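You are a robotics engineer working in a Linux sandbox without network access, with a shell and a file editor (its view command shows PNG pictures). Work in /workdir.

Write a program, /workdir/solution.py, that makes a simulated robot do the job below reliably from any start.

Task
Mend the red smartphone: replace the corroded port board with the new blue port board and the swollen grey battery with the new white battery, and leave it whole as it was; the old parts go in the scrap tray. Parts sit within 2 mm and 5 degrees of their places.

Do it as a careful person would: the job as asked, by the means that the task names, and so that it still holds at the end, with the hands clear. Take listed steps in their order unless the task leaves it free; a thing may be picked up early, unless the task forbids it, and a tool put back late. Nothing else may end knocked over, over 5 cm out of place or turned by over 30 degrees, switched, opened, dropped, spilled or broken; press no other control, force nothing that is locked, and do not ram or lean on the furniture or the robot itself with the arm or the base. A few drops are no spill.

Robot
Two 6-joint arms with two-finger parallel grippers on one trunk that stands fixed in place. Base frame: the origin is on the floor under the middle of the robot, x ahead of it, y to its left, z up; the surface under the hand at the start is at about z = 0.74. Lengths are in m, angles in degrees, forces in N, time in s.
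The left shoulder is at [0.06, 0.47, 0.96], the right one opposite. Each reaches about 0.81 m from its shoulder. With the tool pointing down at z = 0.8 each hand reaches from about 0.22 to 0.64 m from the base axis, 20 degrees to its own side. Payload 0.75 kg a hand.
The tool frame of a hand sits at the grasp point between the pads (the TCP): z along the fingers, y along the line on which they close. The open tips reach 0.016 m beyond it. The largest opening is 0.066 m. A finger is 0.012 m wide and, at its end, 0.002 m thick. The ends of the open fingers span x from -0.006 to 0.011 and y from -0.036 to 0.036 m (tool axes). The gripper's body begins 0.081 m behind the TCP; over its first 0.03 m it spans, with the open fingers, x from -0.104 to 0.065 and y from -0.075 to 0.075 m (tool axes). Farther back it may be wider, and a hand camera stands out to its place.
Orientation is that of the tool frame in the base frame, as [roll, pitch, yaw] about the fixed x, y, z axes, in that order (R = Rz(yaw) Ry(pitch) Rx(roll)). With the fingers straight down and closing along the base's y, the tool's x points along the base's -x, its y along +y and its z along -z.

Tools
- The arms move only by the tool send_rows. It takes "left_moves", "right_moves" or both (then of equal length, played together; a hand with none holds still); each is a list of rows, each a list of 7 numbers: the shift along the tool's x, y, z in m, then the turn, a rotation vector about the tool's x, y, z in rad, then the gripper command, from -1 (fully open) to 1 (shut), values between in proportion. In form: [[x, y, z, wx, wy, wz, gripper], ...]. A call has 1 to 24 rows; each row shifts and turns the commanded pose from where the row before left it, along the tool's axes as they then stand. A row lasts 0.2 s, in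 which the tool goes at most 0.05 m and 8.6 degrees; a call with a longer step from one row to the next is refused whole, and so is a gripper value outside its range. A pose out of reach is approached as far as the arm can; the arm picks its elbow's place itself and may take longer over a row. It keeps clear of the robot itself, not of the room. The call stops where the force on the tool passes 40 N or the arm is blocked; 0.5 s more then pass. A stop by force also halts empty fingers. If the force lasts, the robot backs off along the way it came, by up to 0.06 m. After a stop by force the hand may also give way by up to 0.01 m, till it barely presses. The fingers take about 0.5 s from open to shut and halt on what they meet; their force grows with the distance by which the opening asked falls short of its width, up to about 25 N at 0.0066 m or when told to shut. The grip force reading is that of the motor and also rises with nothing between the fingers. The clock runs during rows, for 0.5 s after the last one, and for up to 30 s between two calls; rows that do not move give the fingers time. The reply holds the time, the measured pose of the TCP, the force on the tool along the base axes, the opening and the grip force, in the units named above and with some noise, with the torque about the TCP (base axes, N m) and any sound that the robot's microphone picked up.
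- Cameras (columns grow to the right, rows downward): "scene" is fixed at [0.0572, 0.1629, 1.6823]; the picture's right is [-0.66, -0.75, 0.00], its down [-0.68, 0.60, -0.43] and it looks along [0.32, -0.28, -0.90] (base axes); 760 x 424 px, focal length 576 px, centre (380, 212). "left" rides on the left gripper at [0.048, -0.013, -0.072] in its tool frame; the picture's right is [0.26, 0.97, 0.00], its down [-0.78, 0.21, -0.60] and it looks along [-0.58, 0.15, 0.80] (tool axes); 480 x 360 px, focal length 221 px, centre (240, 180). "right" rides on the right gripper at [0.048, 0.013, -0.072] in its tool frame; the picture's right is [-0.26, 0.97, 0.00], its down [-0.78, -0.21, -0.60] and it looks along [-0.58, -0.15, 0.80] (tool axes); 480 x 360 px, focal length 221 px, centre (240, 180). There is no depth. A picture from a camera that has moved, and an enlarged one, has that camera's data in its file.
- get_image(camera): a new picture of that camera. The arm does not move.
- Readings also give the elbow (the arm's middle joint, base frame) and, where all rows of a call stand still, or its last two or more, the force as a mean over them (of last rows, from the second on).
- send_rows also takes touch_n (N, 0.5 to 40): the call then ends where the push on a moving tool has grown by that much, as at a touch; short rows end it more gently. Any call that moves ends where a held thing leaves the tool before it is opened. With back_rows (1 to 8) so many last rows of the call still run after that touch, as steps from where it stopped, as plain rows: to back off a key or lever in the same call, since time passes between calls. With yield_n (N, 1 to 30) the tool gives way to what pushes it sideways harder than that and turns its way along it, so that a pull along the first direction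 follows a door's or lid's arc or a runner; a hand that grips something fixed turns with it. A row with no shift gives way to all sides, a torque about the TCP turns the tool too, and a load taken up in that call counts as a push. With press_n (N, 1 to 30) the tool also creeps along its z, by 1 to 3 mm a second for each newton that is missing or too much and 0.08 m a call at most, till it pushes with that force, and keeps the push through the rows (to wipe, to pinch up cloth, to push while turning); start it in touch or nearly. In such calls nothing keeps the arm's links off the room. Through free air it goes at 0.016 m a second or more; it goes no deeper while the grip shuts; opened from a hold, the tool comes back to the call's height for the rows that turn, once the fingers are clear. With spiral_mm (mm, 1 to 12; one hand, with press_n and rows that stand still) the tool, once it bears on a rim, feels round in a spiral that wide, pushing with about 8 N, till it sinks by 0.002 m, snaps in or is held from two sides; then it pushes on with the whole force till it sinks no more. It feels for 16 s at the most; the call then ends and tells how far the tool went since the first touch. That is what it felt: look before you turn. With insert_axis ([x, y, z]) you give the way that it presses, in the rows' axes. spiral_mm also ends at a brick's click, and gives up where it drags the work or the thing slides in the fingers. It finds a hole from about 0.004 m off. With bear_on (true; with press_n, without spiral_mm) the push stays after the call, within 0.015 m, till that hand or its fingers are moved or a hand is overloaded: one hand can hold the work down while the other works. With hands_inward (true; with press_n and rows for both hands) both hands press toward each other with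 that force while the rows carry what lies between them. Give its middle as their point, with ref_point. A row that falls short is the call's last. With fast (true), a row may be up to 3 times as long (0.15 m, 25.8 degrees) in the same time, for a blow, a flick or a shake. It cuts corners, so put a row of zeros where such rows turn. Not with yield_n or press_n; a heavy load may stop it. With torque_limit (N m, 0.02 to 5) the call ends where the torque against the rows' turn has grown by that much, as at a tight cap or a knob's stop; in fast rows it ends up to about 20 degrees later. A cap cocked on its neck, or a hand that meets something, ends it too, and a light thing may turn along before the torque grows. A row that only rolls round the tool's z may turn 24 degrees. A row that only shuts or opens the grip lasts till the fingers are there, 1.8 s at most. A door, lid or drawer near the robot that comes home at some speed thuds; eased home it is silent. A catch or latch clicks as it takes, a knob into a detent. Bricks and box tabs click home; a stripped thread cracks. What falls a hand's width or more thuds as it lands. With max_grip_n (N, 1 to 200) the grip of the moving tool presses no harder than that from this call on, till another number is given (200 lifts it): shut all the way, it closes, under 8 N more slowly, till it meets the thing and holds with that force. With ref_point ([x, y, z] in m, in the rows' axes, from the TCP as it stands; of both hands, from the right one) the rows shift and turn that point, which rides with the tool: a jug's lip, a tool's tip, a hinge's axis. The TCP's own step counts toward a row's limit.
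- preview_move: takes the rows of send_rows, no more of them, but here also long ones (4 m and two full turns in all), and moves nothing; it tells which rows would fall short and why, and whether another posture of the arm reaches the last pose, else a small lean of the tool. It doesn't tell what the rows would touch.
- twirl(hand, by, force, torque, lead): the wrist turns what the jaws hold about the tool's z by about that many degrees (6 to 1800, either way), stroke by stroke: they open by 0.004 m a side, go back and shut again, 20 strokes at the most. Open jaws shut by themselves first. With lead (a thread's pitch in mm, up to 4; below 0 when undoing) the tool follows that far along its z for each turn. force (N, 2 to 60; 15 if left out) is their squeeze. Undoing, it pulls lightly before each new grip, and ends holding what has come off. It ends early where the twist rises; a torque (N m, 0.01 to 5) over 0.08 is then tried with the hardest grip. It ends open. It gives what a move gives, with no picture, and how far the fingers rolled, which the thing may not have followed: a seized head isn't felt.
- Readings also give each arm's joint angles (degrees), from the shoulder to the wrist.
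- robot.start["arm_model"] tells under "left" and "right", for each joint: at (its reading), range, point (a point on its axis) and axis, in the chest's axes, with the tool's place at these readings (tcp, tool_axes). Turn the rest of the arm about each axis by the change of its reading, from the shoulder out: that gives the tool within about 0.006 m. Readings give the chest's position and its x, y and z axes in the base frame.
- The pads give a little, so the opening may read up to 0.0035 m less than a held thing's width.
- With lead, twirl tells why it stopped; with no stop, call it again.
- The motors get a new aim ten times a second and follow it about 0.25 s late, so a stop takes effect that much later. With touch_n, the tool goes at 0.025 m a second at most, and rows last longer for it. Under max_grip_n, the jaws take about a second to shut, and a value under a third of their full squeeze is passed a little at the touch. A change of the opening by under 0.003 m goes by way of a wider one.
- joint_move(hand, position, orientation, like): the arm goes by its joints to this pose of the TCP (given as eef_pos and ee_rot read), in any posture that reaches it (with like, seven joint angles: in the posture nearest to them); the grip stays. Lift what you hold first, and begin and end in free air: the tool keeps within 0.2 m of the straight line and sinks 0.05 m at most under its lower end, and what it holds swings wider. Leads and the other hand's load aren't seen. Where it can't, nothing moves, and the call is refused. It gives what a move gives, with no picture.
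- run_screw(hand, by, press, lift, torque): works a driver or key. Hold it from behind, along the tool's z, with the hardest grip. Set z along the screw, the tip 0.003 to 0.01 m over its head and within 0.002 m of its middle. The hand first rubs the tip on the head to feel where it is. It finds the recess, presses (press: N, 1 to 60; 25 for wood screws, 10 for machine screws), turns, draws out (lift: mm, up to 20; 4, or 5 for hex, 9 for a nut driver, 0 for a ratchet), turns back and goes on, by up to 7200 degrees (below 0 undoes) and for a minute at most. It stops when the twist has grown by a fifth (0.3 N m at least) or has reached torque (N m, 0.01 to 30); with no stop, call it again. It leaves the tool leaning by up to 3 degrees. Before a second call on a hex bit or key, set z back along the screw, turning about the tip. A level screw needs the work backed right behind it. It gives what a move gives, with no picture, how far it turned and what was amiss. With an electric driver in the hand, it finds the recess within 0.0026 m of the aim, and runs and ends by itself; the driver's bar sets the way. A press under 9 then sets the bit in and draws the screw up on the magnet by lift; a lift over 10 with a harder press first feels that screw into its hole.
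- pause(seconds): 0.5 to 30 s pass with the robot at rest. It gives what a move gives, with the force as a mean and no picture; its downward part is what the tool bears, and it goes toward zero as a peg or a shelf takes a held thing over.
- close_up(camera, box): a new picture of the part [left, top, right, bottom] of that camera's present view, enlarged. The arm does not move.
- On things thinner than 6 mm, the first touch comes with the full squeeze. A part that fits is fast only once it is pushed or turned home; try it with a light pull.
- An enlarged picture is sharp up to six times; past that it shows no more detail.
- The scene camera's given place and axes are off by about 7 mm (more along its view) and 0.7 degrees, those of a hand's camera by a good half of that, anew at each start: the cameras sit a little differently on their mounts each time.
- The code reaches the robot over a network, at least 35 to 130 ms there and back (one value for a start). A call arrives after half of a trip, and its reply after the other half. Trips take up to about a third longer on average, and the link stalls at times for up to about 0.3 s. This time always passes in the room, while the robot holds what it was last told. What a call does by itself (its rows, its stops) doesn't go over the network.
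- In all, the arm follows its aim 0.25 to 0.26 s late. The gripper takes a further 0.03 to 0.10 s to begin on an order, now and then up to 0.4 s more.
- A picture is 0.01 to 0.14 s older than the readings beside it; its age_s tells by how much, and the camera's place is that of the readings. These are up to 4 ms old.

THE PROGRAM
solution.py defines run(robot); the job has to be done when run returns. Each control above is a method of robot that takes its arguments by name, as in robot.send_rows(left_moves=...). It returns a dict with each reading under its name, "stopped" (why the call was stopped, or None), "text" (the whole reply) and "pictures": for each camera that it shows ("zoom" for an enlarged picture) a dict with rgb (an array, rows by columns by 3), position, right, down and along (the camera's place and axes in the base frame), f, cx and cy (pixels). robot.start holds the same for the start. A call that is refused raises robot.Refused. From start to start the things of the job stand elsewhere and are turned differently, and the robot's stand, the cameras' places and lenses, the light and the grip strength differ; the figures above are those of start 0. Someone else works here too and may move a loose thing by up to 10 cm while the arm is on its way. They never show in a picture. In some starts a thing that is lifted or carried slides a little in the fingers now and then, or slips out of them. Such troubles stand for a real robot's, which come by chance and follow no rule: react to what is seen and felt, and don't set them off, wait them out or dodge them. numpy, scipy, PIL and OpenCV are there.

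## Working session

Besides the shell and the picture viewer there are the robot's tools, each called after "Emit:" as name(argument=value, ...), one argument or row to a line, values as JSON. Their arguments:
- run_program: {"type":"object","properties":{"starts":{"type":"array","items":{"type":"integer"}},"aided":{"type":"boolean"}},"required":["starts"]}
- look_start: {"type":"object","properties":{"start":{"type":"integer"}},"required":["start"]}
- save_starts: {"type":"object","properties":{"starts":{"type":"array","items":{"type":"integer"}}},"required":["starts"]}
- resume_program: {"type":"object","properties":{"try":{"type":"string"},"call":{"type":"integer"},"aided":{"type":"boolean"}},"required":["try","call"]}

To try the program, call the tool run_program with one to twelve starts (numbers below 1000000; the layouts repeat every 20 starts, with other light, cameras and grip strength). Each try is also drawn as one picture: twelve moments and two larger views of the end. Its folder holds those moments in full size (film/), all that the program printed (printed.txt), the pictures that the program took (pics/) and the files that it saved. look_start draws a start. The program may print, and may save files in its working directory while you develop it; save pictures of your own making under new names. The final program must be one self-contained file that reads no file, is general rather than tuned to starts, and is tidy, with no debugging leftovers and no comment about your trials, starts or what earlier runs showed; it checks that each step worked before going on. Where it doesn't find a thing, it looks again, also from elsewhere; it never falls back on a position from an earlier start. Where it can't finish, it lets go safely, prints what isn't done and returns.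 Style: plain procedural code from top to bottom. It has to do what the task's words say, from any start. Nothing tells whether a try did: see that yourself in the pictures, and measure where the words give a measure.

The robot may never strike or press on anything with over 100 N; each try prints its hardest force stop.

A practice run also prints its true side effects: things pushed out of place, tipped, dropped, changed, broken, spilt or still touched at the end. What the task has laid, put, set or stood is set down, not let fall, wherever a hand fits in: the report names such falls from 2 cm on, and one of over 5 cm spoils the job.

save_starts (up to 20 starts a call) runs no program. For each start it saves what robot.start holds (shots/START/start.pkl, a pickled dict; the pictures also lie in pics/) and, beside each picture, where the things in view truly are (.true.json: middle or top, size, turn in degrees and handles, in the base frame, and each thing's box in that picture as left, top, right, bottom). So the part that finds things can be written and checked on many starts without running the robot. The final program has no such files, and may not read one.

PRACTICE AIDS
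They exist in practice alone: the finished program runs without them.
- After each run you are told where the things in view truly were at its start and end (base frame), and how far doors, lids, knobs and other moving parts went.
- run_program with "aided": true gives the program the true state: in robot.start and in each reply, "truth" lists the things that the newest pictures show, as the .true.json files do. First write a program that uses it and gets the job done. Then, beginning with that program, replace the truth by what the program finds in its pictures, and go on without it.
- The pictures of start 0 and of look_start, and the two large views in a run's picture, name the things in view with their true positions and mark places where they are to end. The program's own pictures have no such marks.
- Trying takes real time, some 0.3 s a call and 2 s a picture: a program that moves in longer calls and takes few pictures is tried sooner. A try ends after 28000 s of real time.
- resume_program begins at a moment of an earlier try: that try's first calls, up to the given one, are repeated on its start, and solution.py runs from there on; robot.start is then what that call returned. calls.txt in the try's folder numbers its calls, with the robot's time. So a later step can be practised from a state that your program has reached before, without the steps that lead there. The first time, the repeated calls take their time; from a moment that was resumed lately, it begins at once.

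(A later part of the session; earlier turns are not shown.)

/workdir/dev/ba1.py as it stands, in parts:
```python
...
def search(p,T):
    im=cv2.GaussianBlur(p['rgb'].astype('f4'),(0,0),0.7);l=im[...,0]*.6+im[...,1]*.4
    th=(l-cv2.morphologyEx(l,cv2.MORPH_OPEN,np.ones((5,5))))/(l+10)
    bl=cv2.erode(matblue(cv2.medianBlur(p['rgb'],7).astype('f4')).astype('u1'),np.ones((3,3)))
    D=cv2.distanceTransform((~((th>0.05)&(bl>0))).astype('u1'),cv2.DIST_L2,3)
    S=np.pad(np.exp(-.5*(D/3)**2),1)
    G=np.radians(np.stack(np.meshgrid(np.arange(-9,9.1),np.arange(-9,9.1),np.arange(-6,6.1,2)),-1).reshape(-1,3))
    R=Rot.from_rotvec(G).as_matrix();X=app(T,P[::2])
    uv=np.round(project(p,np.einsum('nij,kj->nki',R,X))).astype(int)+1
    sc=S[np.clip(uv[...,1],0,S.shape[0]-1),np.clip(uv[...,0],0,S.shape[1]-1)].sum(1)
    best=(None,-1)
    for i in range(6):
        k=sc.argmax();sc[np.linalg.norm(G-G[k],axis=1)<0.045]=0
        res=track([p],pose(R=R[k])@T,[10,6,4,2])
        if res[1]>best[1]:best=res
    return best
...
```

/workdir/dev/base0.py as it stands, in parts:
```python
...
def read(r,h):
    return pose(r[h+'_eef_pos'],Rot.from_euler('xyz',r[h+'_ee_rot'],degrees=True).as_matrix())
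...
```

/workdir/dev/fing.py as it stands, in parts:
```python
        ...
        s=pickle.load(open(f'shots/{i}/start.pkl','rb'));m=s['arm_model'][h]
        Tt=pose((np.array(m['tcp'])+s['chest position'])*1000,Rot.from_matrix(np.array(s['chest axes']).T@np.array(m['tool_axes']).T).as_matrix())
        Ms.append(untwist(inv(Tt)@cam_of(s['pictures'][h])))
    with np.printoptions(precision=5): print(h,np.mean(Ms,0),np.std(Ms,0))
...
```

```bash
cd /workdir; mkdir -p src; cat > src/a_math.py <<'EOF'
# ---------------------------------------------------------------- rigid motions

def pose(position=(0, 0, 0), rotation=np.eye(3)):
    matrix = np.eye(4)
    matrix[:3, :3] = rotation
    matrix[:3, 3] = position
    return matrix


def turn(rotvec):
    return cv2.Rodrigues(np.asarray(rotvec, float))[0]


def twist(vector):
    return pose(vector[:3], turn(vector[3:]))


def untwist(matrix):
    return np.r_[matrix[:3, 3], Rotation.from_matrix(matrix[:3, :3]).as_rotvec()]


def flat(x, y, z=0.0, yaw=0.0):
    """A level pose; yaw in degrees."""
    return pose((x, y, z), turn((0, 0, np.radians(yaw))))


def yaw_of(matrix):
    return np.degrees(np.arctan2(-matrix[0, 1], matrix[1, 1]))


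def tilt_of(matrix):
    return np.degrees(np.arccos(np.clip(matrix[2, 2], -1, 1)))


def shifted(matrix, x=0.0, y=0.0, z=0.0):
    return pose((x, y, z)) @ matrix


def apply(matrix, points):
    return np.asarray(points) @ matrix[:3, :3].T + matrix[:3, 3]


def gap(goal, present):
    """Shift and rotation vector from one pose to another, in their common frame."""
    return np.r_[goal[:3, 3] - present[:3, 3],
                 Rotation.from_matrix(goal[:3, :3] @ present[:3, :3].T).as_rotvec()]


def between(first, second, share):
    step = gap(second, first) * share
    return pose(first[:3, 3] + step[:3], turn(step[3:]) @ first[:3, :3])


def downward(x, y, z, lean=0.0, yaw=0.0):
    """Fingertips pointing down, leaning forward by `lean` degrees about the closing line."""
    return flat(x, y, z, yaw) @ pose(rotation=turn((0, np.pi - np.radians(lean), 0)))
EOF
cat > src/b_arm.py <<'EOF'
# ---------------------------------------------------------------- arms

def make_arm(robot, side):
    start = robot.start
    model = start["arm_model"][side]
    joints = [0, 1, 3, 4, 5, 6]
    chest = pose(np.array(start["chest position"]) * 1000,
                 Rotation.from_matrix(np.array(start["chest axes"]).T).as_matrix())
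    axes = np.array(model["axis"])[joints] @ chest[:3, :3].T
    arm = SimpleNamespace(
        robot=robot, side=side, sign=1 if side == "left" else -1,
        home=np.radians(model["at"])[joints],
        points=apply(chest, np.array(model["point"])[joints] * 1000),
        axes=axes / np.linalg.norm(axes, axis=1, keepdims=True),
        tool=chest @ pose(np.array(model["tcp"]) * 1000,
                          Rotation.from_matrix(np.array(model["tool_axes"]).T).as_matrix()),
        lead=np.array([BAND_MIDDLE - BAND_HALF, BAND_MIDDLE + BAND_HALF]),
        opening=FULL_OPENING, squeeze=200.0, held=None, mat=np.eye(4),
        errors=np.zeros(18), spread=np.diag(ERROR_PRIOR ** 2))
    arm.q = arm.aim = arm.fixed_at = arm.home.copy()
    take_reading(arm, start)
    arm.mount = inv(arm.read) @ camera_pose(start["pictures"][side])
    arm.tip = inv(arm.mount) @ pose(TIP_IN_TOOL)
    return arm


def forward(arm, q):
    """Tool pose in the base frame and its Jacobian at these joint angles."""
    chain = np.eye(4)
    axes, points = [], []
    for axis, point, angle in zip(arm.axes, arm.points, q - arm.home):
        axes.append(chain[:3, :3] @ axis)
        points.append(apply(chain, point))
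        rotation = turn(axis * angle)
        chain = chain @ pose(point - rotation @ point, rotation)
    tool = chain @ arm.tool
    return tool, np.vstack([np.cross(axes, tool[:3, 3] - np.array(points)).T, np.transpose(axes)])


def inverse(arm, tool, q):
    """Joint angles nearest to q that bring the tool to this pose, or as near as they can."""
    q = q.copy()
    weight = np.array([1, 1, 1, 200, 200, 200])
    for _ in range(40):
        reached, jacobian = forward(arm, q)
        miss = gap(tool, reached) * weight
        if np.abs(miss).max() < 1e-3:
            break
        jacobian = jacobian * weight[:, None]
        step = np.linalg.solve(jacobian.T @ jacobian + np.eye(6), jacobian.T @ miss)
        q += step * min(1, 0.3 / (np.abs(step).max() + 1e-12))
        q[2] = max(q[2], STRAIGHTEST_ELBOW)
    return q


def take_reading(arm, reply):
    arm.read = pose(np.array(reply[arm.side + "_eef_pos"]) * 1000,
                    Rotation.from_euler("xyz", reply[arm.side + "_ee_rot"], degrees=True).as_matrix())
    arm.q = inverse(arm, arm.read, np.radians(reply[arm.side + "_joint angles"])[[0, 1, 3, 4, 5, 6]])
    arm.width = reply[arm.side + "_width"] * 1000
    arm.force = np.array(reply[arm.side + "_ft_force"])
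    arm.reply = reply["text"]


def camera_at(arm, q, errors=None):
    """Where the hand camera truly is in the mat frame, by the calibration so far."""
    errors = arm.errors if errors is None else errors
    return (twist(errors[6:12]) @ inv(arm.mat) @ forward(arm, q + errors[:6])[0]
            @ arm.mount @ twist(errors[12:]))


def tip_of(arm):
    return camera_at(arm, arm.q) @ arm.tip


def joints_for(arm, tip, near=None):
    """The joint readings at which the fingertips truly have this pose in the mat frame."""
    errors = arm.errors
    tool = arm.mat @ inv(twist(errors[6:12])) @ tip @ inv(arm.mount @ twist(errors[12:]) @ arm.tip)
    return inverse(arm, tool, (arm.q if near is None else near) + errors[:6]) - errors[:6]


def send(arm, aims, **options):
    """Send joint aims as rows, and take the reading."""
    command = forward(arm, arm.aim)[0]
    grip = float(np.clip(1 - 2 * arm.opening / FULL_OPENING, -1, 1))
    rows = []
    for aim in aims:
        start, end = command, forward(arm, aim)[0]
        step = gap(end, start)
        count = int(max(np.linalg.norm(step[:3]) / 45, np.linalg.norm(step[3:]) / 0.14)) + 1
        for index in range(1, count + 1):
            following = between(start, end, index / count)
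            row = untwist(inv(command) @ following)
            rows.append([*map(float, row[:3] / 1000), *map(float, row[3:]), grip])
            command = following
    arm.aim = np.array(aims[-1])
    for first in range(0, len(rows), 24):
        reply = arm.robot.send_rows(**{arm.side + "_moves": rows[first:first + 24]}, **options)
        take_reading(arm, reply)
        if reply["stopped"]:
            print("stopped:", reply["stopped"])
            anchor(arm, arm.read)
            return False
    return True


def anchor(arm, tool):
    """Go to an absolute pose, so that the commanded pose is known again."""
    angles = Rotation.from_matrix(tool[:3, :3]).as_euler("xyz", degrees=True)
    reply = arm.robot.joint_move(hand=arm.side, position=[float(v) for v in tool[:3, 3] / 1000],
                                 orientation=[float(v) for v in angles])
    take_reading(arm, reply)
    arm.aim = inverse(arm, tool, arm.q)


def led(arm, q, way):
    """The aim that drags each joint to q against its friction; way is -1, 0 or 1 a joint."""
    return q + np.where(way > 0, arm.lead[1], np.where(way < 0, arm.lead[0], arm.lead.mean(0)))


def glide(arm, path, learn=True, still=1):
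    """Follow a path of joint angles, leading each joint by its friction."""
    before = arm.q
    points = [before] + list(path)
    aims = []
    for last, point in zip(points, points[1:]):
        way = np.sign(point - last) * (np.abs(point - last) > 1e-5)
        if not aims and len(path) > 1:
            aims.append(led(arm, last, way))
        aims.append(led(arm, point, way))
    done = send(arm, aims + [aims[-1]] * still)
    if learn and done:
        lag = arm.aim - arm.q
        for joint in range(6):
            edge = int(way[joint] > 0)
            moved = (arm.q[joint] - before[joint]) * way[joint]
            short = (points[-1][joint] - arm.q[joint]) * way[joint]
            if way[joint] and (moved > np.radians(0.06) or short > 0):
                change = np.clip(lag[joint] - arm.lead[edge, joint], -0.01, 0.01)
                arm.lead[edge, joint] += 0.4 * change
    return done


def line_to(arm, tip, step=30.0):
    """Joint path that takes the fingertips straight to a pose, `step` mm a row."""
    start = tip_of(arm)
    way = gap(tip, start)
    count = int(max(np.linalg.norm(way[:3]) / step, np.linalg.norm(way[3:]) * 300 / step)) + 1
    path = [arm.q]
    for index in range(1, count + 1):
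        path.append(joints_for(arm, between(start, tip, index / count), path[-1]))
    return path[1:]


def move(arm, tip, step=30.0, learn=True):
    return glide(arm, line_to(arm, tip, step), learn)


def set_opening(arm, opening, rows=3, **options):
    arm.opening = opening
    send(arm, [led(arm, arm.q, np.zeros(6))] * rows, **options)
EOF
cat > src/c_vision.py <<'EOF'
# ---------------------------------------------------------------- pictures and edges

def camera_pose(picture):
    axes = np.c_[picture["right"], picture["down"], picture["along"]]
    return pose(np.array(picture["position"]) * 1000, Rotation.from_matrix(axes).as_matrix())


def as_view(picture):
    return SimpleNamespace(rgb=np.asarray(picture["rgb"], np.float32), f=picture["f"],
                           centre=np.array([picture["cx"], picture["cy"]]) - 0.5)


def snap(arm):
    arm.lens = as_view(arm.robot.get_image(camera=arm.side)["pictures"][arm.side])
    return arm.lens


def zoom(arm, points, margin=8):
    """An enlarged picture that holds these points, given in the camera's frame."""
    size = np.array(arm.lens.rgb.shape[1::-1])
    pixels = np.clip(project(arm.lens, points), 0, size)
    low, high = pixels.min(0) - margin, pixels.max(0) + margin
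    extent = np.array([4, 3]) * int(np.clip(np.ceil(max((high - low) / [4, 3])), 20, size[0] // 4))
    corner = np.clip(np.round((low + high - extent) / 2), 0, size - extent).astype(int)
    box = [int(v) for v in (*corner, *(corner + extent))]
    return as_view(arm.robot.close_up(camera=arm.side, box=box)["pictures"]["zoom"])


def project(view, points):
    return points[..., :2] / np.maximum(points[..., 2:], 1e-3) * view.f + view.centre


def rays(view, pixels):
    slopes = (np.asarray(pixels, float) - view.centre) / view.f
    return np.concatenate([slopes, np.ones(slopes.shape[:-1] + (1,))], -1)


def on_level(view, camera, pixels, z):
    """Where the rays through these pixels meet the level z."""
    along = rays(view, pixels) @ camera[:3, :3].T
    return camera[:3, 3] + along * (z - camera[2, 3]) / np.minimum(along[..., 2:], -1e-3)


def edge(start, end, inward, tint, spacing=2.0):
    """Samples of a straight edge: rows of point, tangent, inward direction and tint.

    The tint weighs red, green and blue so that the sum rises toward the inside."""
    start, end = np.array(start, float), np.array(end, float)
    length = np.linalg.norm(end - start)
    count = max(1, round(length / spacing))
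    points = start + (np.arange(count)[:, None] + 0.5) / count * (end - start)
    return np.c_[points, np.tile(np.r_[(end - start) / length, inward, tint], (count, 1))]


def rectangle(x, y, z, half_x, half_y, tint, corner=1.0, spacing=2.0, sides="FNLR"):
    """The far, near, left and right edges of a level rectangle, short of its corners."""
    a, b = half_x - corner, half_y - corner
    ends = {"F": ((half_x, -b), (half_x, b), (-1, 0, 0)), "N": ((-half_x, -b), (-half_x, b), (1, 0, 0)),
            "L": ((-a, half_y), (a, half_y), (0, -1, 0)), "R": ((-a, -half_y), (a, -half_y), (0, 1, 0))}
    return np.vstack([edge((x + p[0], y + p[1], z), (x + q[0], y + q[1], z), inward, tint, spacing)
                      for p, q, inward in (ends[side] for side in sides)])


def circle(x, y, z, radius, tint, count=16):
    angles = np.arange(count) * 2 * np.pi / count
    out = np.c_[np.cos(angles), np.sin(angles), np.zeros(count)]
    return np.c_[out * radius + (x, y, z), np.cross((0, 0, 1), out), -out, np.tile(tint, (count, 1))]


def placed(matrix, edges):
    rotation = matrix[:3, :3].T
    return np.c_[apply(matrix, edges[:, :3]), edges[:, 3:6] @ rotation, edges[:, 6:9] @ rotation, edges[:, 9:]]


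def box(matrix, low, high):
    """A solid as rows of planes (normal, offset), inside where normal . point <= offset."""
    return moved_solid(matrix, np.c_[np.vstack([np.eye(3), -np.eye(3)]), np.r_[high, -np.array(low)]])


def moved_solid(matrix, planes):
    normals = planes[:, :3] @ matrix[:3, :3].T
    return np.c_[normals, planes[:, 3] + normals @ matrix[:3, 3]]


def finger_solids(arm, margin=0.8):
    """Both fingers in the camera's frame."""
    half = arm.width / 2
    return [moved_solid(arm.tip, np.array([
        [0, 0, 1, margin], [0, 0, -1, 62], [0, -s, 0, margin - half],
        [0, s, FINGER_SLOPE, half + FINGER_END + margin],
        [1, 0, FINGER_TAPER, FINGER_HALF + margin], [-1, 0, FINGER_TAPER, FINGER_HALF + margin]]))
        for s in (-1, 1)]


def hidden(points, solids):
    """Which points the solids hide; all in the camera's frame."""
    result = np.zeros(len(points), bool)
    for planes in solids:
        along = points @ planes[:, :3].T
        share = planes[:, 3] / np.where(np.abs(along) < 1e-9, 1e-9, along)
        enter = np.where(along < 0, share, 0).max(1)
        leave = np.where(along >= 0, share, np.inf).min(1)
        result |= (enter < leave) & (enter < 1)
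    return result


def in_view(view, points, border=4):
    pixels = project(view, points)
    size = np.array(view.rgb.shape[1::-1])
    return (points[:, 2] > 20) & (pixels > border).all(1) & (pixels < size - border).all(1)


def is_mat(rgb):
    red, green, blue = rgb[..., 0], rgb[..., 1], rgb[..., 2]
    return (blue > 1.2 * red) & (green > 1.08 * red) & (green > 0.62 * blue) & (blue > 30)


def find_edges(view, edges, reach):
    """Search up to `reach` mm across each edge sample (camera frame).

    Returns which samples were found, and for each the normal of the plane
    through the camera and the edge as seen."""
    pixels = project(view, edges[:, :3])
    along = project(view, edges[:, :3] + 0.05 * edges[:, 3:6]) - pixels
    along /= np.linalg.norm(along, axis=1, keepdims=True) + 1e-12
    across = np.c_[along[:, 1], -along[:, 0]]
    across *= np.where(((project(view, edges[:, :3] + 0.05 * edges[:, 6:9]) - pixels) * across).sum(1) < 0, -1, 1)[:, None]
    scale = view.f / edges[:, 2]
    limit = np.clip(reach * scale, 1.5, 60)
    gap_px = int(max(2, round(np.median(scale))))
    half = int(limit.max()) + 2 * gap_px + 4
    steps = np.arange(-half, half + 1)
    grid = (pixels[:, None, None] + across[:, None, None] * steps[None, :, None, None]
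            + along[:, None, None] * np.arange(-2, 3)[None, None, :, None])
    grid = grid.reshape(len(edges), -1, 2).astype(np.float32)
    profile = cv2.remap(view.rgb, grid[..., 0], grid[..., 1], cv2.INTER_LINEAR, borderMode=cv2.BORDER_REPLICATE)
    profile = profile.reshape(len(edges), len(steps), 5, 3).mean(2)

    level = gaussian_filter1d(profile.max(2), 3.0, axis=1) + 15
    response = 2.5 * gaussian_filter1d((profile * edges[:, None, 9:]).sum(2), 1.0, axis=1, order=1) / level
    lines = ~edges[:, 9:].any(1)
    if lines.any():
        smooth = gaussian_filter1d(profile[lines], max(0.6, gap_px / 4), axis=1)
        light = smooth @ np.array([0.6, 0.4, 0])
        one, other = np.roll(light, gap_px, 1), np.roll(light, -gap_px, 1)
        rise = light - (one + other) / 2
        plain = (is_mat(np.roll(smooth, gap_px + 1, 1)) & is_mat(np.roll(smooth, -gap_px - 1, 1))
                 & (np.abs(one - other) < 1.2 * rise))
        plain |= np.roll(plain, 1, 1) | np.roll(plain, -1, 1)
        response[lines] = np.where(plain, 3 * rise / (one + other + 20), 0)

    peak = np.zeros(response.shape, bool)
    peak[:, 1:-1] = (response[:, 1:-1] >= response[:, :-2]) & (response[:, 1:-1] > response[:, 2:])
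    offset = steps / limit[:, None]
    score = np.where(peak & (np.abs(offset) <= 1) & (response > 0.055), response * np.exp(-offset ** 2), 0)
    best = np.clip(score.argmax(1), 1, len(steps) - 2)
    a, b, c = (response[np.arange(len(edges)), best + k] for k in (-1, 0, 1))
    seen = pixels + across * (steps[best] + 0.5 * (a - c) / np.minimum(a - 2 * b + c, -1e-9))[:, None]
    normals = np.cross(rays(view, seen), rays(view, seen + along))
    return score.max(1) > 0, normals / np.linalg.norm(normals, axis=1, keepdims=True)


def fit(views, edges, guess, spread, reaches, solids=(), start=None):
    """Fit a rigid model's pose (model to camera) to its edges in pictures from one place.

    `spread` is the covariance of the guess, as a twist in the model's frame."""
    firmness = inv(spread)
    matrix = guess if start is None else start
    result = SimpleNamespace(pose=matrix, good=0, share=0.0, information=np.zeros((6, 6)))
    for reach in reaches:
        model = placed(matrix, edges)
        clear = ~hidden(model[:, :3], solids)
        index, normals, sigma, tried = [], [], [], 0
        for view in views:
            chosen = np.flatnonzero(clear & in_view(view, model[:, :3]))
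            if len(chosen):
                found, planes = find_edges(view, model[chosen], reach)
                index.append(chosen[found])
                normals.append(planes[found])
                sigma.append(np.hypot(0.2 * model[chosen[found], 2] / view.f, 0.05))
                tried += len(chosen)
        if sum(map(len, index)) < 6:
            return SimpleNamespace(pose=matrix, good=0, share=0.0, information=np.zeros((6, 6)))
        index, normals, sigma = np.concatenate(index), np.vstack(normals), np.concatenate(sigma)
        points = edges[index, :3]
        loose = np.hypot(sigma, reach / 8) if reach > reaches[-1] else sigma
        for _ in range(4):
            miss = (apply(matrix, points) * normals).sum(1)
            local = normals @ matrix[:3, :3]
            jacobian = np.c_[local, np.cross(points, local)]
            weight = 0.25 / loose ** 2 / (1 + (miss / loose / 2) ** 2) ** 1.5
            information = jacobian.T @ (jacobian * weight[:, None])
            pull = jacobian.T @ (weight * miss) + firmness @ untwist(inv(guess) @ matrix)
            matrix = matrix @ twist(-np.linalg.solve(information + firmness, pull))
        good = np.abs((apply(matrix, points) * normals).sum(1)) < 3 * sigma
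        result = SimpleNamespace(pose=matrix, good=int(good.sum()), share=good.sum() / tried,
                                 information=information, index=index[good])
    return result


def spread_of(shift, angle):
    """Covariance of a twist from deviations in mm and degrees, one value or three each."""
    return np.diag(np.r_[np.ones(3) * shift, np.radians(np.ones(3) * angle)] ** 2)
EOF
cat > src/0_head.py <<'EOF'
from types import SimpleNamespace

import cv2
import numpy as np
from numpy.linalg import inv
from scipy.ndimage import gaussian_filter1d
from scipy.spatial.transform import Rotation

# Gripper. The tip frame has the tool's axes and lies midway between the fingers' ends.
FULL_OPENING = 66.0
TIP_IN_TOOL = (2.5, 0.0, 16.0)
FINGER_HALF, FINGER_END, FINGER_TAPER, FINGER_SLOPE = 5.05, 1.57, 0.19, 0.445

# A joint stays put while its aim is within this band around it.
BAND_MIDDLE = np.radians([0.0, -0.55, 0.0, 0.0, 0.0, 0.0])
BAND_HALF = np.radians([0.25, 0.72, 0.36, 0.1, 0.07, 0.27])
STRAIGHTEST_ELBOW = np.radians(15)

# Calibrated on the way: joint offsets, the mat's pose and the camera's seat on the hand.
ERROR_PRIOR = np.r_[np.radians([1.5, 1.5, 2, 4, 3, 4]), 15, 15, 4, np.radians([0.2, 0.2, 2]),
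                    3, 3, 3, np.radians([0.4, 0.4, 0.4])]

MAT_LEVEL = 748.0
OUTLINES = [(0, 0, 94.6, 51.7), (55, -125, 37.0, 31.6), (-55, -125, 14.65, 32.6),
            (-69.9, 110.25, 14.75, 32.8), (0, -234.8, 74.6, 41.65)]
LINE, LIGHTER, DARKER = (0, 0, 0), (0.33, 0.33, 0.33), (-0.33, -0.33, -0.33)
REDDER, BLUER = (1.0, -0.5, -0.5), (-0.7, 0.0, 0.7)
EOF
cat > src/d_locate.py <<'EOF'
# ---------------------------------------------------------------- where the hand is

def mat_edges():
    lines = [rectangle(x, y, 0, a, b, LINE, corner=4, spacing=3) for x, y, a, b in OUTLINES]
    return np.vstack(lines + [rectangle(0, 0, 0, 130, 315, BLUER, corner=10, spacing=10)])


def finger_edges(width):
    edges = []
    for s in (-1, 1):
        y, half, rise = s * width / 2, FINGER_HALF, 14.0
        wide = half + FINGER_TAPER * rise
        edges += [edge((half - 0.5, y, 0), (0.5 - half, y, 0), (0, s, -1), DARKER, 0.7),
                  edge((half, y + s * FINGER_END, 0),
                       (wide, y + s * (FINGER_END + FINGER_SLOPE * rise), -rise), (-1, 0, 0), DARKER, 1.0),
                  edge((-half, y, 0), (-wide, y, -rise), (1, 0, 0), DARKER, 1.0)]
    return np.vstack(edges)


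def calibrate_fingers(arm):
    """Measure where the fingertips are in the hand camera's frame."""
    edges = finger_edges(arm.width)
    spread = spread_of(4, 0.4)
    view = snap(arm)
    starts = [arm.tip @ pose((x, y, 0)) for x in (-4, 0, 4) for y in (-4, 0, 4)]
    rough = max((fit([view], edges, arm.tip, spread, [4, 3, 2, 1], start=s) for s in starts),
                key=lambda result: result.good)
    views = [zoom(arm, apply(rough.pose, half[:, :3]), 5) for half in np.split(edges, 2)]
    fine = fit(views, edges, arm.tip, spread, [1, 0.6, 0.4], start=rough.pose)
    if fine.share > 0.6:
        arm.tip = fine.pose
    return fine.share > 0.6


def mat_in_camera(arm):
    """The mat's expected pose in the camera's frame, and how that depends on the calibration."""
    expected = inv(camera_at(arm, arm.q))
    columns = [untwist(inv(expected) @ inv(camera_at(arm, arm.q, arm.errors + step))) / 1e-4
               for step in np.eye(18) * 1e-4]
    return expected, np.transpose(columns)


def search_mat(view, expected, spread, solids):
    """Find the mat's lines when the camera may point several degrees off."""
    light = cv2.GaussianBlur(view.rgb, (0, 0), 0.7) @ np.array([0.6, 0.4, 0], np.float32)
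    ridge = (light - cv2.morphologyEx(light, cv2.MORPH_OPEN, np.ones((5, 5)))) / (light + 10)
    blue = cv2.erode(is_mat(cv2.blur(view.rgb, (7, 7))).astype(np.uint8), np.ones((3, 3)))
    distance = cv2.distanceTransform(((ridge < 0.05) | (blue == 0)).astype(np.uint8), cv2.DIST_L2, 3)
    nearness = np.pad(np.exp(-(distance / 4) ** 2), 1)
    edges = mat_edges()
    points = apply(expected, edges[~edges[:, 9:].any(1), :3][::2])
    wide, narrow = np.arange(-10, 10.1), np.arange(-10, 10.1, 2)
    turns = np.radians(np.stack(np.meshgrid(wide, wide, narrow), -1).reshape(-1, 3))
    rotations = Rotation.from_rotvec(turns).as_matrix()
    pixels = np.round(project(view, np.einsum("nij,kj->nki", rotations, points))) + 1
    pixels = np.clip(pixels, 0, np.array(nearness.shape[::-1]) - 1).astype(int)
    score = nearness[pixels[..., 1], pixels[..., 0]].sum(1)
    results = []
    for _ in range(6):
        best = score.argmax()
        score[np.linalg.norm(turns - turns[best], axis=1) < 0.05] = 0
        results.append(fit([view], edges, expected, spread, [12, 8, 5, 3, 2], solids,
                           start=pose(rotation=rotations[best]) @ expected))
    return max(results, key=lambda result: result.good)


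def locate(arm, views=None):
    """Look at the mat and bring the arm's calibration up to date. Tells whether that worked."""
    views = views or [snap(arm)]
    travel = np.linalg.norm(arm.q - arm.fixed_at)
    drift = np.r_[np.ones(6) * (0.0002 + 0.006 * travel), np.ones(3) * (0.1 + 1.5 * travel), np.zeros(9)]
    spread = arm.spread + np.diag(drift ** 2)
    expected, jacobian = mat_in_camera(arm)
    likely = jacobian @ spread @ jacobian.T + spread_of(0.3, 0.05)
    solids = finger_solids(arm)
    found = fit(views, mat_edges(), expected, 4 * likely, [6, 4, 2.5, 1.5, 1.2], solids)
    if found.share < 0.4:
        rough = search_mat(views[0], expected, 4 * likely + spread_of(3, 1), solids)
        again = fit(views, mat_edges(), expected, 4 * likely, [2.5, 1.5, 1.2], solids, start=rough.pose)
        found = again if again.good > 1.3 * found.good else found
    arm.found = found
    if found.good < 25 or found.share < 0.2:
        return False
    noise = inv(found.information + inv(spread_of(100, 30))) + spread_of(0.02, 0.005)
    before = arm.errors
    for _ in range(3):
        expected, jacobian = mat_in_camera(arm)
        gain = spread @ jacobian.T @ inv(jacobian @ spread @ jacobian.T + noise)
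        arm.errors = before + gain @ (untwist(inv(expected) @ found.pose) + jacobian @ (arm.errors - before))
    arm.spread = (np.eye(18) - gain @ jacobian) @ spread
    arm.fixed_at = arm.q
    return True
EOF
cat > dev/devlib.py <<'EOF'
import glob,pickle,time
for _f in sorted(glob.glob('/workdir/src/*.py')): exec(compile(open(_f).read(),_f,'exec'),globals())
np.set_printoptions(precision=2,suppress=True,linewidth=170)
def strip(arm):
    return SimpleNamespace(**{k:v for k,v in vars(arm).items() if k not in('robot',)})
def draw(view,edges,T,col=(255,0,255),scale=1,im=None):
    if im is None:
        im=np.clip(view.rgb,0,255).astype('u1')
        if scale!=1: im=cv2.resize(im,None,fx=scale,fy=scale,interpolation=cv2.INTER_CUBIC)
    X=apply(T,edges[:,:3])
    for u in (project(view,X[X[:,2]>10])+.5)*scale-.5: cv2.circle(im,tuple(np.clip(np.round(u),-9999,9999).astype(int).tolist()),0 if scale==1 else 1,col,-1)
    return im
def show_pose(T): return np.r_[T[:3,3],Rotation.from_matrix(T[:3,:3]).as_euler('xyz',degrees=True)]
EOF
cat > solution.py <<'EOF'
import sys; sys.path.insert(0,'/workdir/dev')
from devlib import *
def run(robot):
    c=[t for t in robot.start['truth'] if t['name']=='clamped phone'][0]['centre']
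    L,R=make_arm(robot,'left'),make_arm(robot,'right')
    log=[]
    for a in (L,R):
        a.mat=flat(c[0]*1000,c[1]*1000,MAT_LEVEL)
        anchor(a,downward(300,a.sign*250,1000))
    a=R
    def loc(tag=''):
        t0=tip_of(a);ok=locate(a)
        print(tag,ok,a.found.good,round(a.found.share,2),'jump',gap(tip_of(a),t0)[:3],'tip',show_pose(tip_of(a)))
    def shots(tag,pts):
        loc(tag);T=camera_at(a,a.q)
        log.append((tag,strip(a),T,[a.lens]+[zoom(a,apply(inv(T),np.array(p,float))) for p in pts]))
    def step(tip,st=30,learn=True):
        move(a,tip,st,learn); print('  err',gap(tip_of(a),tip)*[1,1,1,57.3,57.3,57.3],'F',a.force,'w',a.width,[l for l in a.reply.split('\n') if 'ound' in l or 'click' in l])
    step(downward(-70,-80,200));loc()
    step(downward(-70,-120,100));loc()
    step(downward(-70,-200,60));loc()
    print(calibrate_fingers(a),show_pose(a.mount@a.tip))
    step(downward(-40,0,90));loc()
    step(downward(0,0,45));loc()
    for i in range(3): step(downward(0,0,40))
    loc()
    step(downward(0,0,25),3);loc()
    print(np.degrees(a.lead),a.errors[:6]*57.3,a.errors[6:])
    set_opening(a,0,4);print(a.reply);loc()
    q0=a.q.copy()
    J=forward(a,a.q)[1]
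    base=a.aim.copy()
    for F in range(2,40,2):
        aim=base+J[2]/1000*F/np.array([43,265,227,10,37,10])
        send(a,[aim]*2)
        print(F,show_pose(tip_of(a)),a.force,a.width,[l for l in a.reply.split('\n') if 'ound' in l or 'click' in l])
        if tip_of(a)[2,3]>33:break
    shots('held',[[(-62,-30,40),(62,30,40)]])
    step(downward(0,0,60),10);shots('held',[[(-62,-30,60),(62,30,60)]])
    step(downward(0,-235,60));loc()
    step(downward(0,-235,12),10);loc()
    step(downward(0,-235,2),3,False);loc()
    set_opening(a,66);loc()
    step(downward(0,-235,70),10);shots('cover',[[(-62,-265,10),(62,-205,10)]])
    parts=[[(-62,-30,25),(-35,30,25),(-62,30,25),(-35,-30,25)],[(-35,-30,25),(35,30,25),(-35,30,25),(35,-30,25)],[(30,-30,25),(62,30,25),(62,-30,25),(30,30,25)]]
    for t in [downward(-70,-60,100),downward(-60,0,70),downward(-20,0,70),downward(20,0,70),downward(-30,-30,60,10,70),downward(0,-30,60,10,80)]:
        step(t);shots('open',parts)
    pickle.dump(log,open('log.pkl','wb'))
EOF
```

```text
(no output)
```

Emit:
run_program(
  starts=[2],
  aided=true,
)

```text
start 2: the program ran to its end; ended at 56 s after 79 calls; force stops 0; side effects: none; picture: runs/008_start2/film.png
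truly, at the start (base frame, m): new blue port board middle [0.308, -0.125, 0.756], turned -90.0 degrees; new white battery middle [0.418, -0.125, 0.757], turned -90.0 degrees; red back cover middle [0.363, 0.0, 0.776], turned -90.0 degrees; scrap tray top [0.398, 0.215, 0.752], turned -90.0 degrees; clamped phone middle [0.363, 0.0, 0.764], turned -90.0 degrees; blue work board middle [0.363, 0.0, 0.747], turned -90.0 degrees; scrap tray middle [0.398, 0.215, 0.757], turned -90.0 degrees; repair leaflet middle [0.632, -0.021, 0.873], turned -85.0 degrees
truly, at the end (base frame, m): new blue port board middle [0.308, -0.125, 0.756], turned -90.0 degrees; new white battery middle [0.418, -0.125, 0.757], turned -90.0 degrees; black speaker bar middle [0.315, 0.001, 0.778], turned -90.0 degrees; red back cover middle [0.363, -0.236, 0.753], turned -90.0 degrees; corroded port board middle [0.315, 0.0, 0.774], turned -90.0 degrees; swollen grey battery middle [0.357, 0.0, 0.775], turned -90.0 degrees; scrap tray top [0.398, 0.215, 0.752], turned -90.0 degrees; clamped phone middle [0.363, 0.0, 0.764], turned -90.0 degrees; blue work board middle [0.363, 0.0, 0.747], turned -90.0 degrees; scrap tray middle [0.398, 0.215, 0.757], turned -90.0 degrees; repair leaflet middle [0.632, -0.021, 0.873], turned -85.0 degrees
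77  25.28 179.58  -0.28 179.95] [ 3.7  2.4 -5.8] 58.9 []
14 [   0.43    1.11   27.44  179.39   -0.37 -179.97] [ 9.4 10.8 -6.1] 58.9 []
16 [   0.53    0.8    28.13  179.39   -0.37 -179.98] [-1.7 -5.4 -8.5] 58.9 []
18 [  0.75   1.31  29.58 179.27  -0.65 179.79] [ 3.8  2.  -6.4] 58.9 []
20 [  1.75   9.51  40.93 177.52   0.19 179.72] [ 2.2  3.1 -4.8] 58.9 []
held True 74 0.46 jump [ 0.17  0.28 -0.24] tip [  1.92   9.79  40.69 177.51   0.2  179.72]
  err [-0.18 -2.06 -1.55 -0.52  0.26  0.  ] F [-2.  -3.2 -3.8] w 58.9 []
held True 109 0.52 jump [-0.12 -0.22  0.11] tip [  -0.3    -2.29   58.56 -179.43   -0.28 -179.99]
  err [-0.7  -0.39  2.84  0.22  0.09  0.03] F [ 6.6  6.  -3.3] w 58.9 []
 True 41 0.25 jump [1.72 0.91 0.45] tip [   1.02 -234.49   63.28  179.73   -0.   -179.94]
  err [ 0.77  0.45  0.55  0.26 -0.06 -0.14] F [0.9 1.4 2.8] w 58.9 []
 True 51 0.46 jump [ 0.19 -0.19  0.05] tip [   0.96 -234.74   12.61  179.74    0.1   179.95]
  err [ 1.1   0.34  0.78  0.21 -0.15  0.01] F [ 1.1 -0.9  2.4] w 58.9 []
 True 80 0.78 jump [-0.08 -0.14 -0.23] tip [   1.03 -234.8     2.55  179.77    0.16  179.99]
 True 89 0.8 jump [-0.03 -0.04  0.07] tip [   1.13 -234.56    2.32  179.68    0.36 -179.96]
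  err [-0.88 -1.74 -0.41 -0.16 -0.25  0.22] F [-0.1 -0.8 -5. ] w 66.10000000000001 []
cover True 163 0.94 jump [ 0.01  0.03 -0.  ] tip [  -0.87 -236.71   69.59 -179.81    0.19 -179.77]
  err [-2.64 -0.93 -1.16  0.05 -0.14  0.26] F [-6.  -9.3 -0.2] w 66.10000000000001 []
open True 294 0.71 jump [-0.48 -0.13  0.15] tip [ -73.12  -61.05   98.99  179.82    0.1  -179.79]
  err [ 0.25 -0.9  -2.15 -0.45  0.07 -0.08] F [ -5.9 -12.3  -0.3] w 66.10000000000001 []
open True 295 0.84 jump [-0.32 -0.15  0.16] tip [ -60.07   -1.05   68.01 -179.56   -0.07  179.9 ]
  err [ 0.61 -1.67 -1.15 -0.28  0.3  -0.16] F [ -7.7 -12.2  -0.2] w 66.10000000000001 []
open True 207 0.82 jump [ 0.19 -0.03  0.11] tip [ -19.2    -1.69   68.96 -179.65   -0.31  179.84]
  err [-0.3  -0.15 -1.87  0.01  0.13 -0.07] F [-10.4 -12.9   0.3] w 66.10000000000001 []
open True 176 0.8 jump [-0.19 -0.49  0.03] tip [  19.51   -0.64   68.16 -179.93   -0.22  179.85]
  err [-0.18 -2.52 -4.08 -0.55  0.31  0.11] F [ 7.1  9.4 -3. ] w 66.10000000000001 []
open True 159 0.67 jump [-1.76 -1.18 -0.5 ] tip [ -31.95  -33.7    55.42  179.81    9.25 -109.77]
  err [-1.26  0.36 -1.17 -0.22 -0.11  0.13] F [-8.3 -8.1  1.6] w 66.10000000000001 []
open True 135 0.62 jump [-0.   -0.86 -0.01] tip [  -1.26  -30.5    58.82 -179.82    9.75  -99.82]
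```

```bash
cd /workdir; head -c 5000 runs/008_start2/printed.txt
```

```text
  err [ -1.2   -2.78 -10.37  -1.     0.7    0.01] F [-3.2 -6.1 -0.8] w 66.10000000000001 []
 True 385 0.79 jump [ 5.01  0.92 -4.29] tip [ -66.19  -81.85  185.35 -176.53    2.1  -174.41]
  err [-1.76 -2.75 -4.89 -0.88  0.48  0.06] F [0.2 1.4 3.4] w 66.10000000000001 []
 True 312 0.86 jump [-0.64  1.1  -0.45] tip [ -72.4  -121.65   94.66 -179.08   -0.34 -179.81]
  err [ 0.12 -2.06 -3.44 -0.13  0.27 -0.33] F [ 5.6  6.2 -3.6] w 66.10000000000001 []
 True 234 0.91 jump [ 0.66  0.35 -0.12] tip [ -69.22 -201.71   56.45 -179.86   -0.15  179.65]
True [ 2.09 -0.34 14.08  0.5  -0.16  0.  ]
  err [-3.17 -1.88 -6.34 -0.96  0.29  0.02] F [ -7.2 -12.3   0.1] w 66.10000000000001 []
 True 287 0.86 jump [-0.6  -0.23  0.39] tip [ -43.77   -2.12   84.05 -179.03   -0.46  179.87]
  err [-0.16 -1.18 -5.09 -0.35  0.46 -0.17] F [-1.9 -3.4  1.6] w 66.10000000000001 []
 True 144 0.8 jump [-0.2   0.04 -0.27] tip [  -0.35   -1.14   39.64 -179.49   -0.52  179.79]
  err [-0.25 -1.6  -3.83 -0.42  0.32 -0.16] F [ 7.6 10.4 -1.9] w 66.10000000000001 []
  err [-0.34 -1.73 -3.82 -0.52  0.33 -0.16] F [ 4.8  6.7 -2.5] w 66.10000000000001 []
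  err [-1.04 -2.64 -6.7  -0.52  0.24 -0.02] F [ 8.1 13.2 -4.2] w 66.10000000000001 []
 True 130 0.78 jump [-0.18  0.28 -0.07] tip [  -1.23   -2.36   33.24 -179.51   -0.25  179.99]
  err [ 0.17  1.   -1.5   0.2  -0.07  0.05] F [1.2 0.9 1.7] w 66.10000000000001 []
 True 97 0.65 jump [ 0.11 -0.11  0.15] tip [   0.27    0.89   23.65  179.79    0.11 -179.92]
[[-0.09 -1.97 -0.58 -0.15  0.02 -0.29]
 [ 0.24 -0.57  0.08  0.11  0.17  0.18]] [ 0.76 -0.08  0.44 -3.75 -0.05 -3.59] [-2.06  7.13 -2.55 -0.   -0.    0.01  0.21 -1.06  0.83 -0.   -0.   -0.  ]
clock: 19.1
left_eef_pos: [0.2986, 0.2499, 0.9925]
left_ee_rot: [179.1, -1.0, 180.0]
left_ft_force: [2.3, -2.4, 1.6]
left_mean force: [2.53, -3.64, 0.46]
left_torque: [0.03, 0.1, 0.07]
left_width: 0.0662
left_gripper_force: 0.1
left_joint angles: [42.7, -4.1, 0.0, 107.9, 0.0, 77.6, 42.6]
left_elbow: [0.0887, 0.4454, 1.2629]
right_eef_pos: [0.365, -0.0019, 0.7913]
right_ee_rot: [177.0, -3.1, 174.1]
right_ft_force: [4.0, 4.5, -0.4]
right_mean force: [2.57, 3.63, 0.39]
right_torque: [0.08, -0.08, 0.01]
right_width: 0.0589
right_gripper_force: 32.7
right_joint angles: [55.4, 52.3, 0.0, 58.3, 4.5, 68.3, 59.8]
right_elbow: [0.214, -0.2447, 1.0949]
right joints allow a turn about the tool's z of: [110.0, -230.0]
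chest position: [-0.0, 0.0, 0.9599]
chest axes: [[1.0, 0.0, 0.0], [0.0, 1.0, 0.0], [0.0, 0.0, 1.0]]
 True 94 0.67 jump [ 0.02 -0.13  0.01] tip [   0.29    0.46   23.56  179.8     0.1  -179.92]
2 [   0.48    0.89   23.55  179.7     0.11 -179.92] [ 6.8 10.1 -1.2] 58.9 []
4 [   0.29    0.36   23.66  179.8     0.1  -179.92] [-1.3 -2.9 -4.5] 58.9 []
6 [   0.26    0.35   23.65  179.8    -0.   -179.93] [ 2.   0.3 -5.9] 58.9 []
8 [ -0.08   0.77  23.82 179.69  -0.09 179.97] [ 8.   9.7 -3.4] 58.9 []
10 [  0.     0.66  24.91 179.69  -0.19 179.95] [ 3.1  4.  -4. ] 58.9 []
12 [  0.16   0.77  25.28 179.58  -0.28 179.95] [ 3.7  2.4 -5.8] 58.9 []
14 [   0.43    1.11   27.44  179.39   -0.37 -179.97] [ 9.4 10.8 -6.1] 58.9 []
16 [   0.53    0.8    28.13  179.39   -0.37 -179.98] [-1.7 -5.4 -8.5] 58.9 []
18 [  0.75   1.31  29.58 179.27  -0.65 179.79] [ 3.8  2.  -6.4] 58.9 []
20 [  1.75   9.51  40.93 177.52   0.19 179.72] [ 2.2  3.1 -4.8] 58.9 []
held True 74 0.46 jump [ 0.17  0.28 -0.24] tip [  1.92   9.79  40.69 177.51   0.2  179.72]
  err [-0.18 -2.06 -1.55 -0.52  0.26  0.  ] F [-2.  -3.2 -3.8] w 58.9 []
held True 109 0.52 jump [-0.12 -0.22  0.11] tip [  -0.3    -2.29   58.56 -179.43   -0.28 -179.99]
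  err [-0.7  -0.39  2.84  0.22  0.09  0.03] F [ 6.6  6.  -3.3] w 58.9 []
 True 41 0.25 jump [1.72 0.91 0.45] tip [   1.02 -234.49   63.28  179.73   -0.   -179.94]
  err [ 0.77  0.45  0.55  0.26 -0.06 -0.14] F [0.9 1.4 2.8] w 58.9 []
 True 51 0.46 jump [ 0.19 -0.19  0.05] tip [   0.96 -234.74   12.61  179.74    0.1   179.95]
  err [ 1.1   0.34  0.78  0.21 -0.15  0.01] F [ 1.1 -0.9  2.4] w 58.9 []
 True 80 0.78 jump [-0.08 -0.14 -0.23] tip [   1.03 -234.8     2.55  179.77    0.16  179.99]
 True 89 0.8 jump [-0.03 -0.04  0.07] tip [   1.13 -234.56    2.32  179.68    0.36 -179.96]
  err [-0.88 -1.74 -0.41 -0.16 -0.25  0.22] F [-0.1 -0.8 -5. ] w 66.10000000000001 []
cover True 163 0.94 jump [ 0.01  0.03 -0.  ] tip [  -0.87 -236.71   69.59 -179.81    0.19 -179.77]
  err [-2.64 -0.93 -1.16  0.05 -0.14  0.26] F [-6.  -9.3 -0.2] w 66.10000000000001 []
open True 294 0.71 jump [-0.48 -0.13  0.15] tip [ -73.12  -61.05   98.99  179.82    0.1  -179.79]
  err [ 0.25 -0.9  -2.15 -0.45  0.07 -0.08] F [ -5.9 -12.3  -0.3] w 66.10000000000001 []
open True 295 0.84 jump [-0.32 -0.15  0.16] tip [ -60.07   -1.05   68.01 -179.56   -0.07  179.9 ]
  err [ 0.61 -1.67 -1.15 -0.28  0.3  -0.16] F [ -7.7 -12.2  -0.2] w 66.10000000000001 []
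open True 207 0.82 jump [ 0.19 -0.03  0.11] tip [ -19.2    -1.69   68.96 -179.65   -0.31  179.84]
  err [-0.3  -0.15 -1.87  0.01  0.13 -0.07] F [-10.4 -12.9   0.3] w 66.10000000000001 []
o
```

```bash
cd /workdir; python3 -c "
import sys;sys.path.insert(0,'dev')
from devlib import *;from show import *
L=pickle.load(open('runs/008_start2/log.pkl','rb'))
print([l[0] for l in L])
u=lambda v:v.rgb.astype('u1')
grid([u(L[1][3][0]),u(L[4][3][0]),u(L[4][3][1]),u(L[5][3][2]),u(L[6][3][3]),u(L[7][3][1]),u(L[7][3][2]),u(L[8][3][2]),u(L[8][3][3])],'pics/a.png',3,1.1)
"
```

```text
['held', 'held', 'cover', 'open', 'open', 'open', 'open', 'open', 'open']
```

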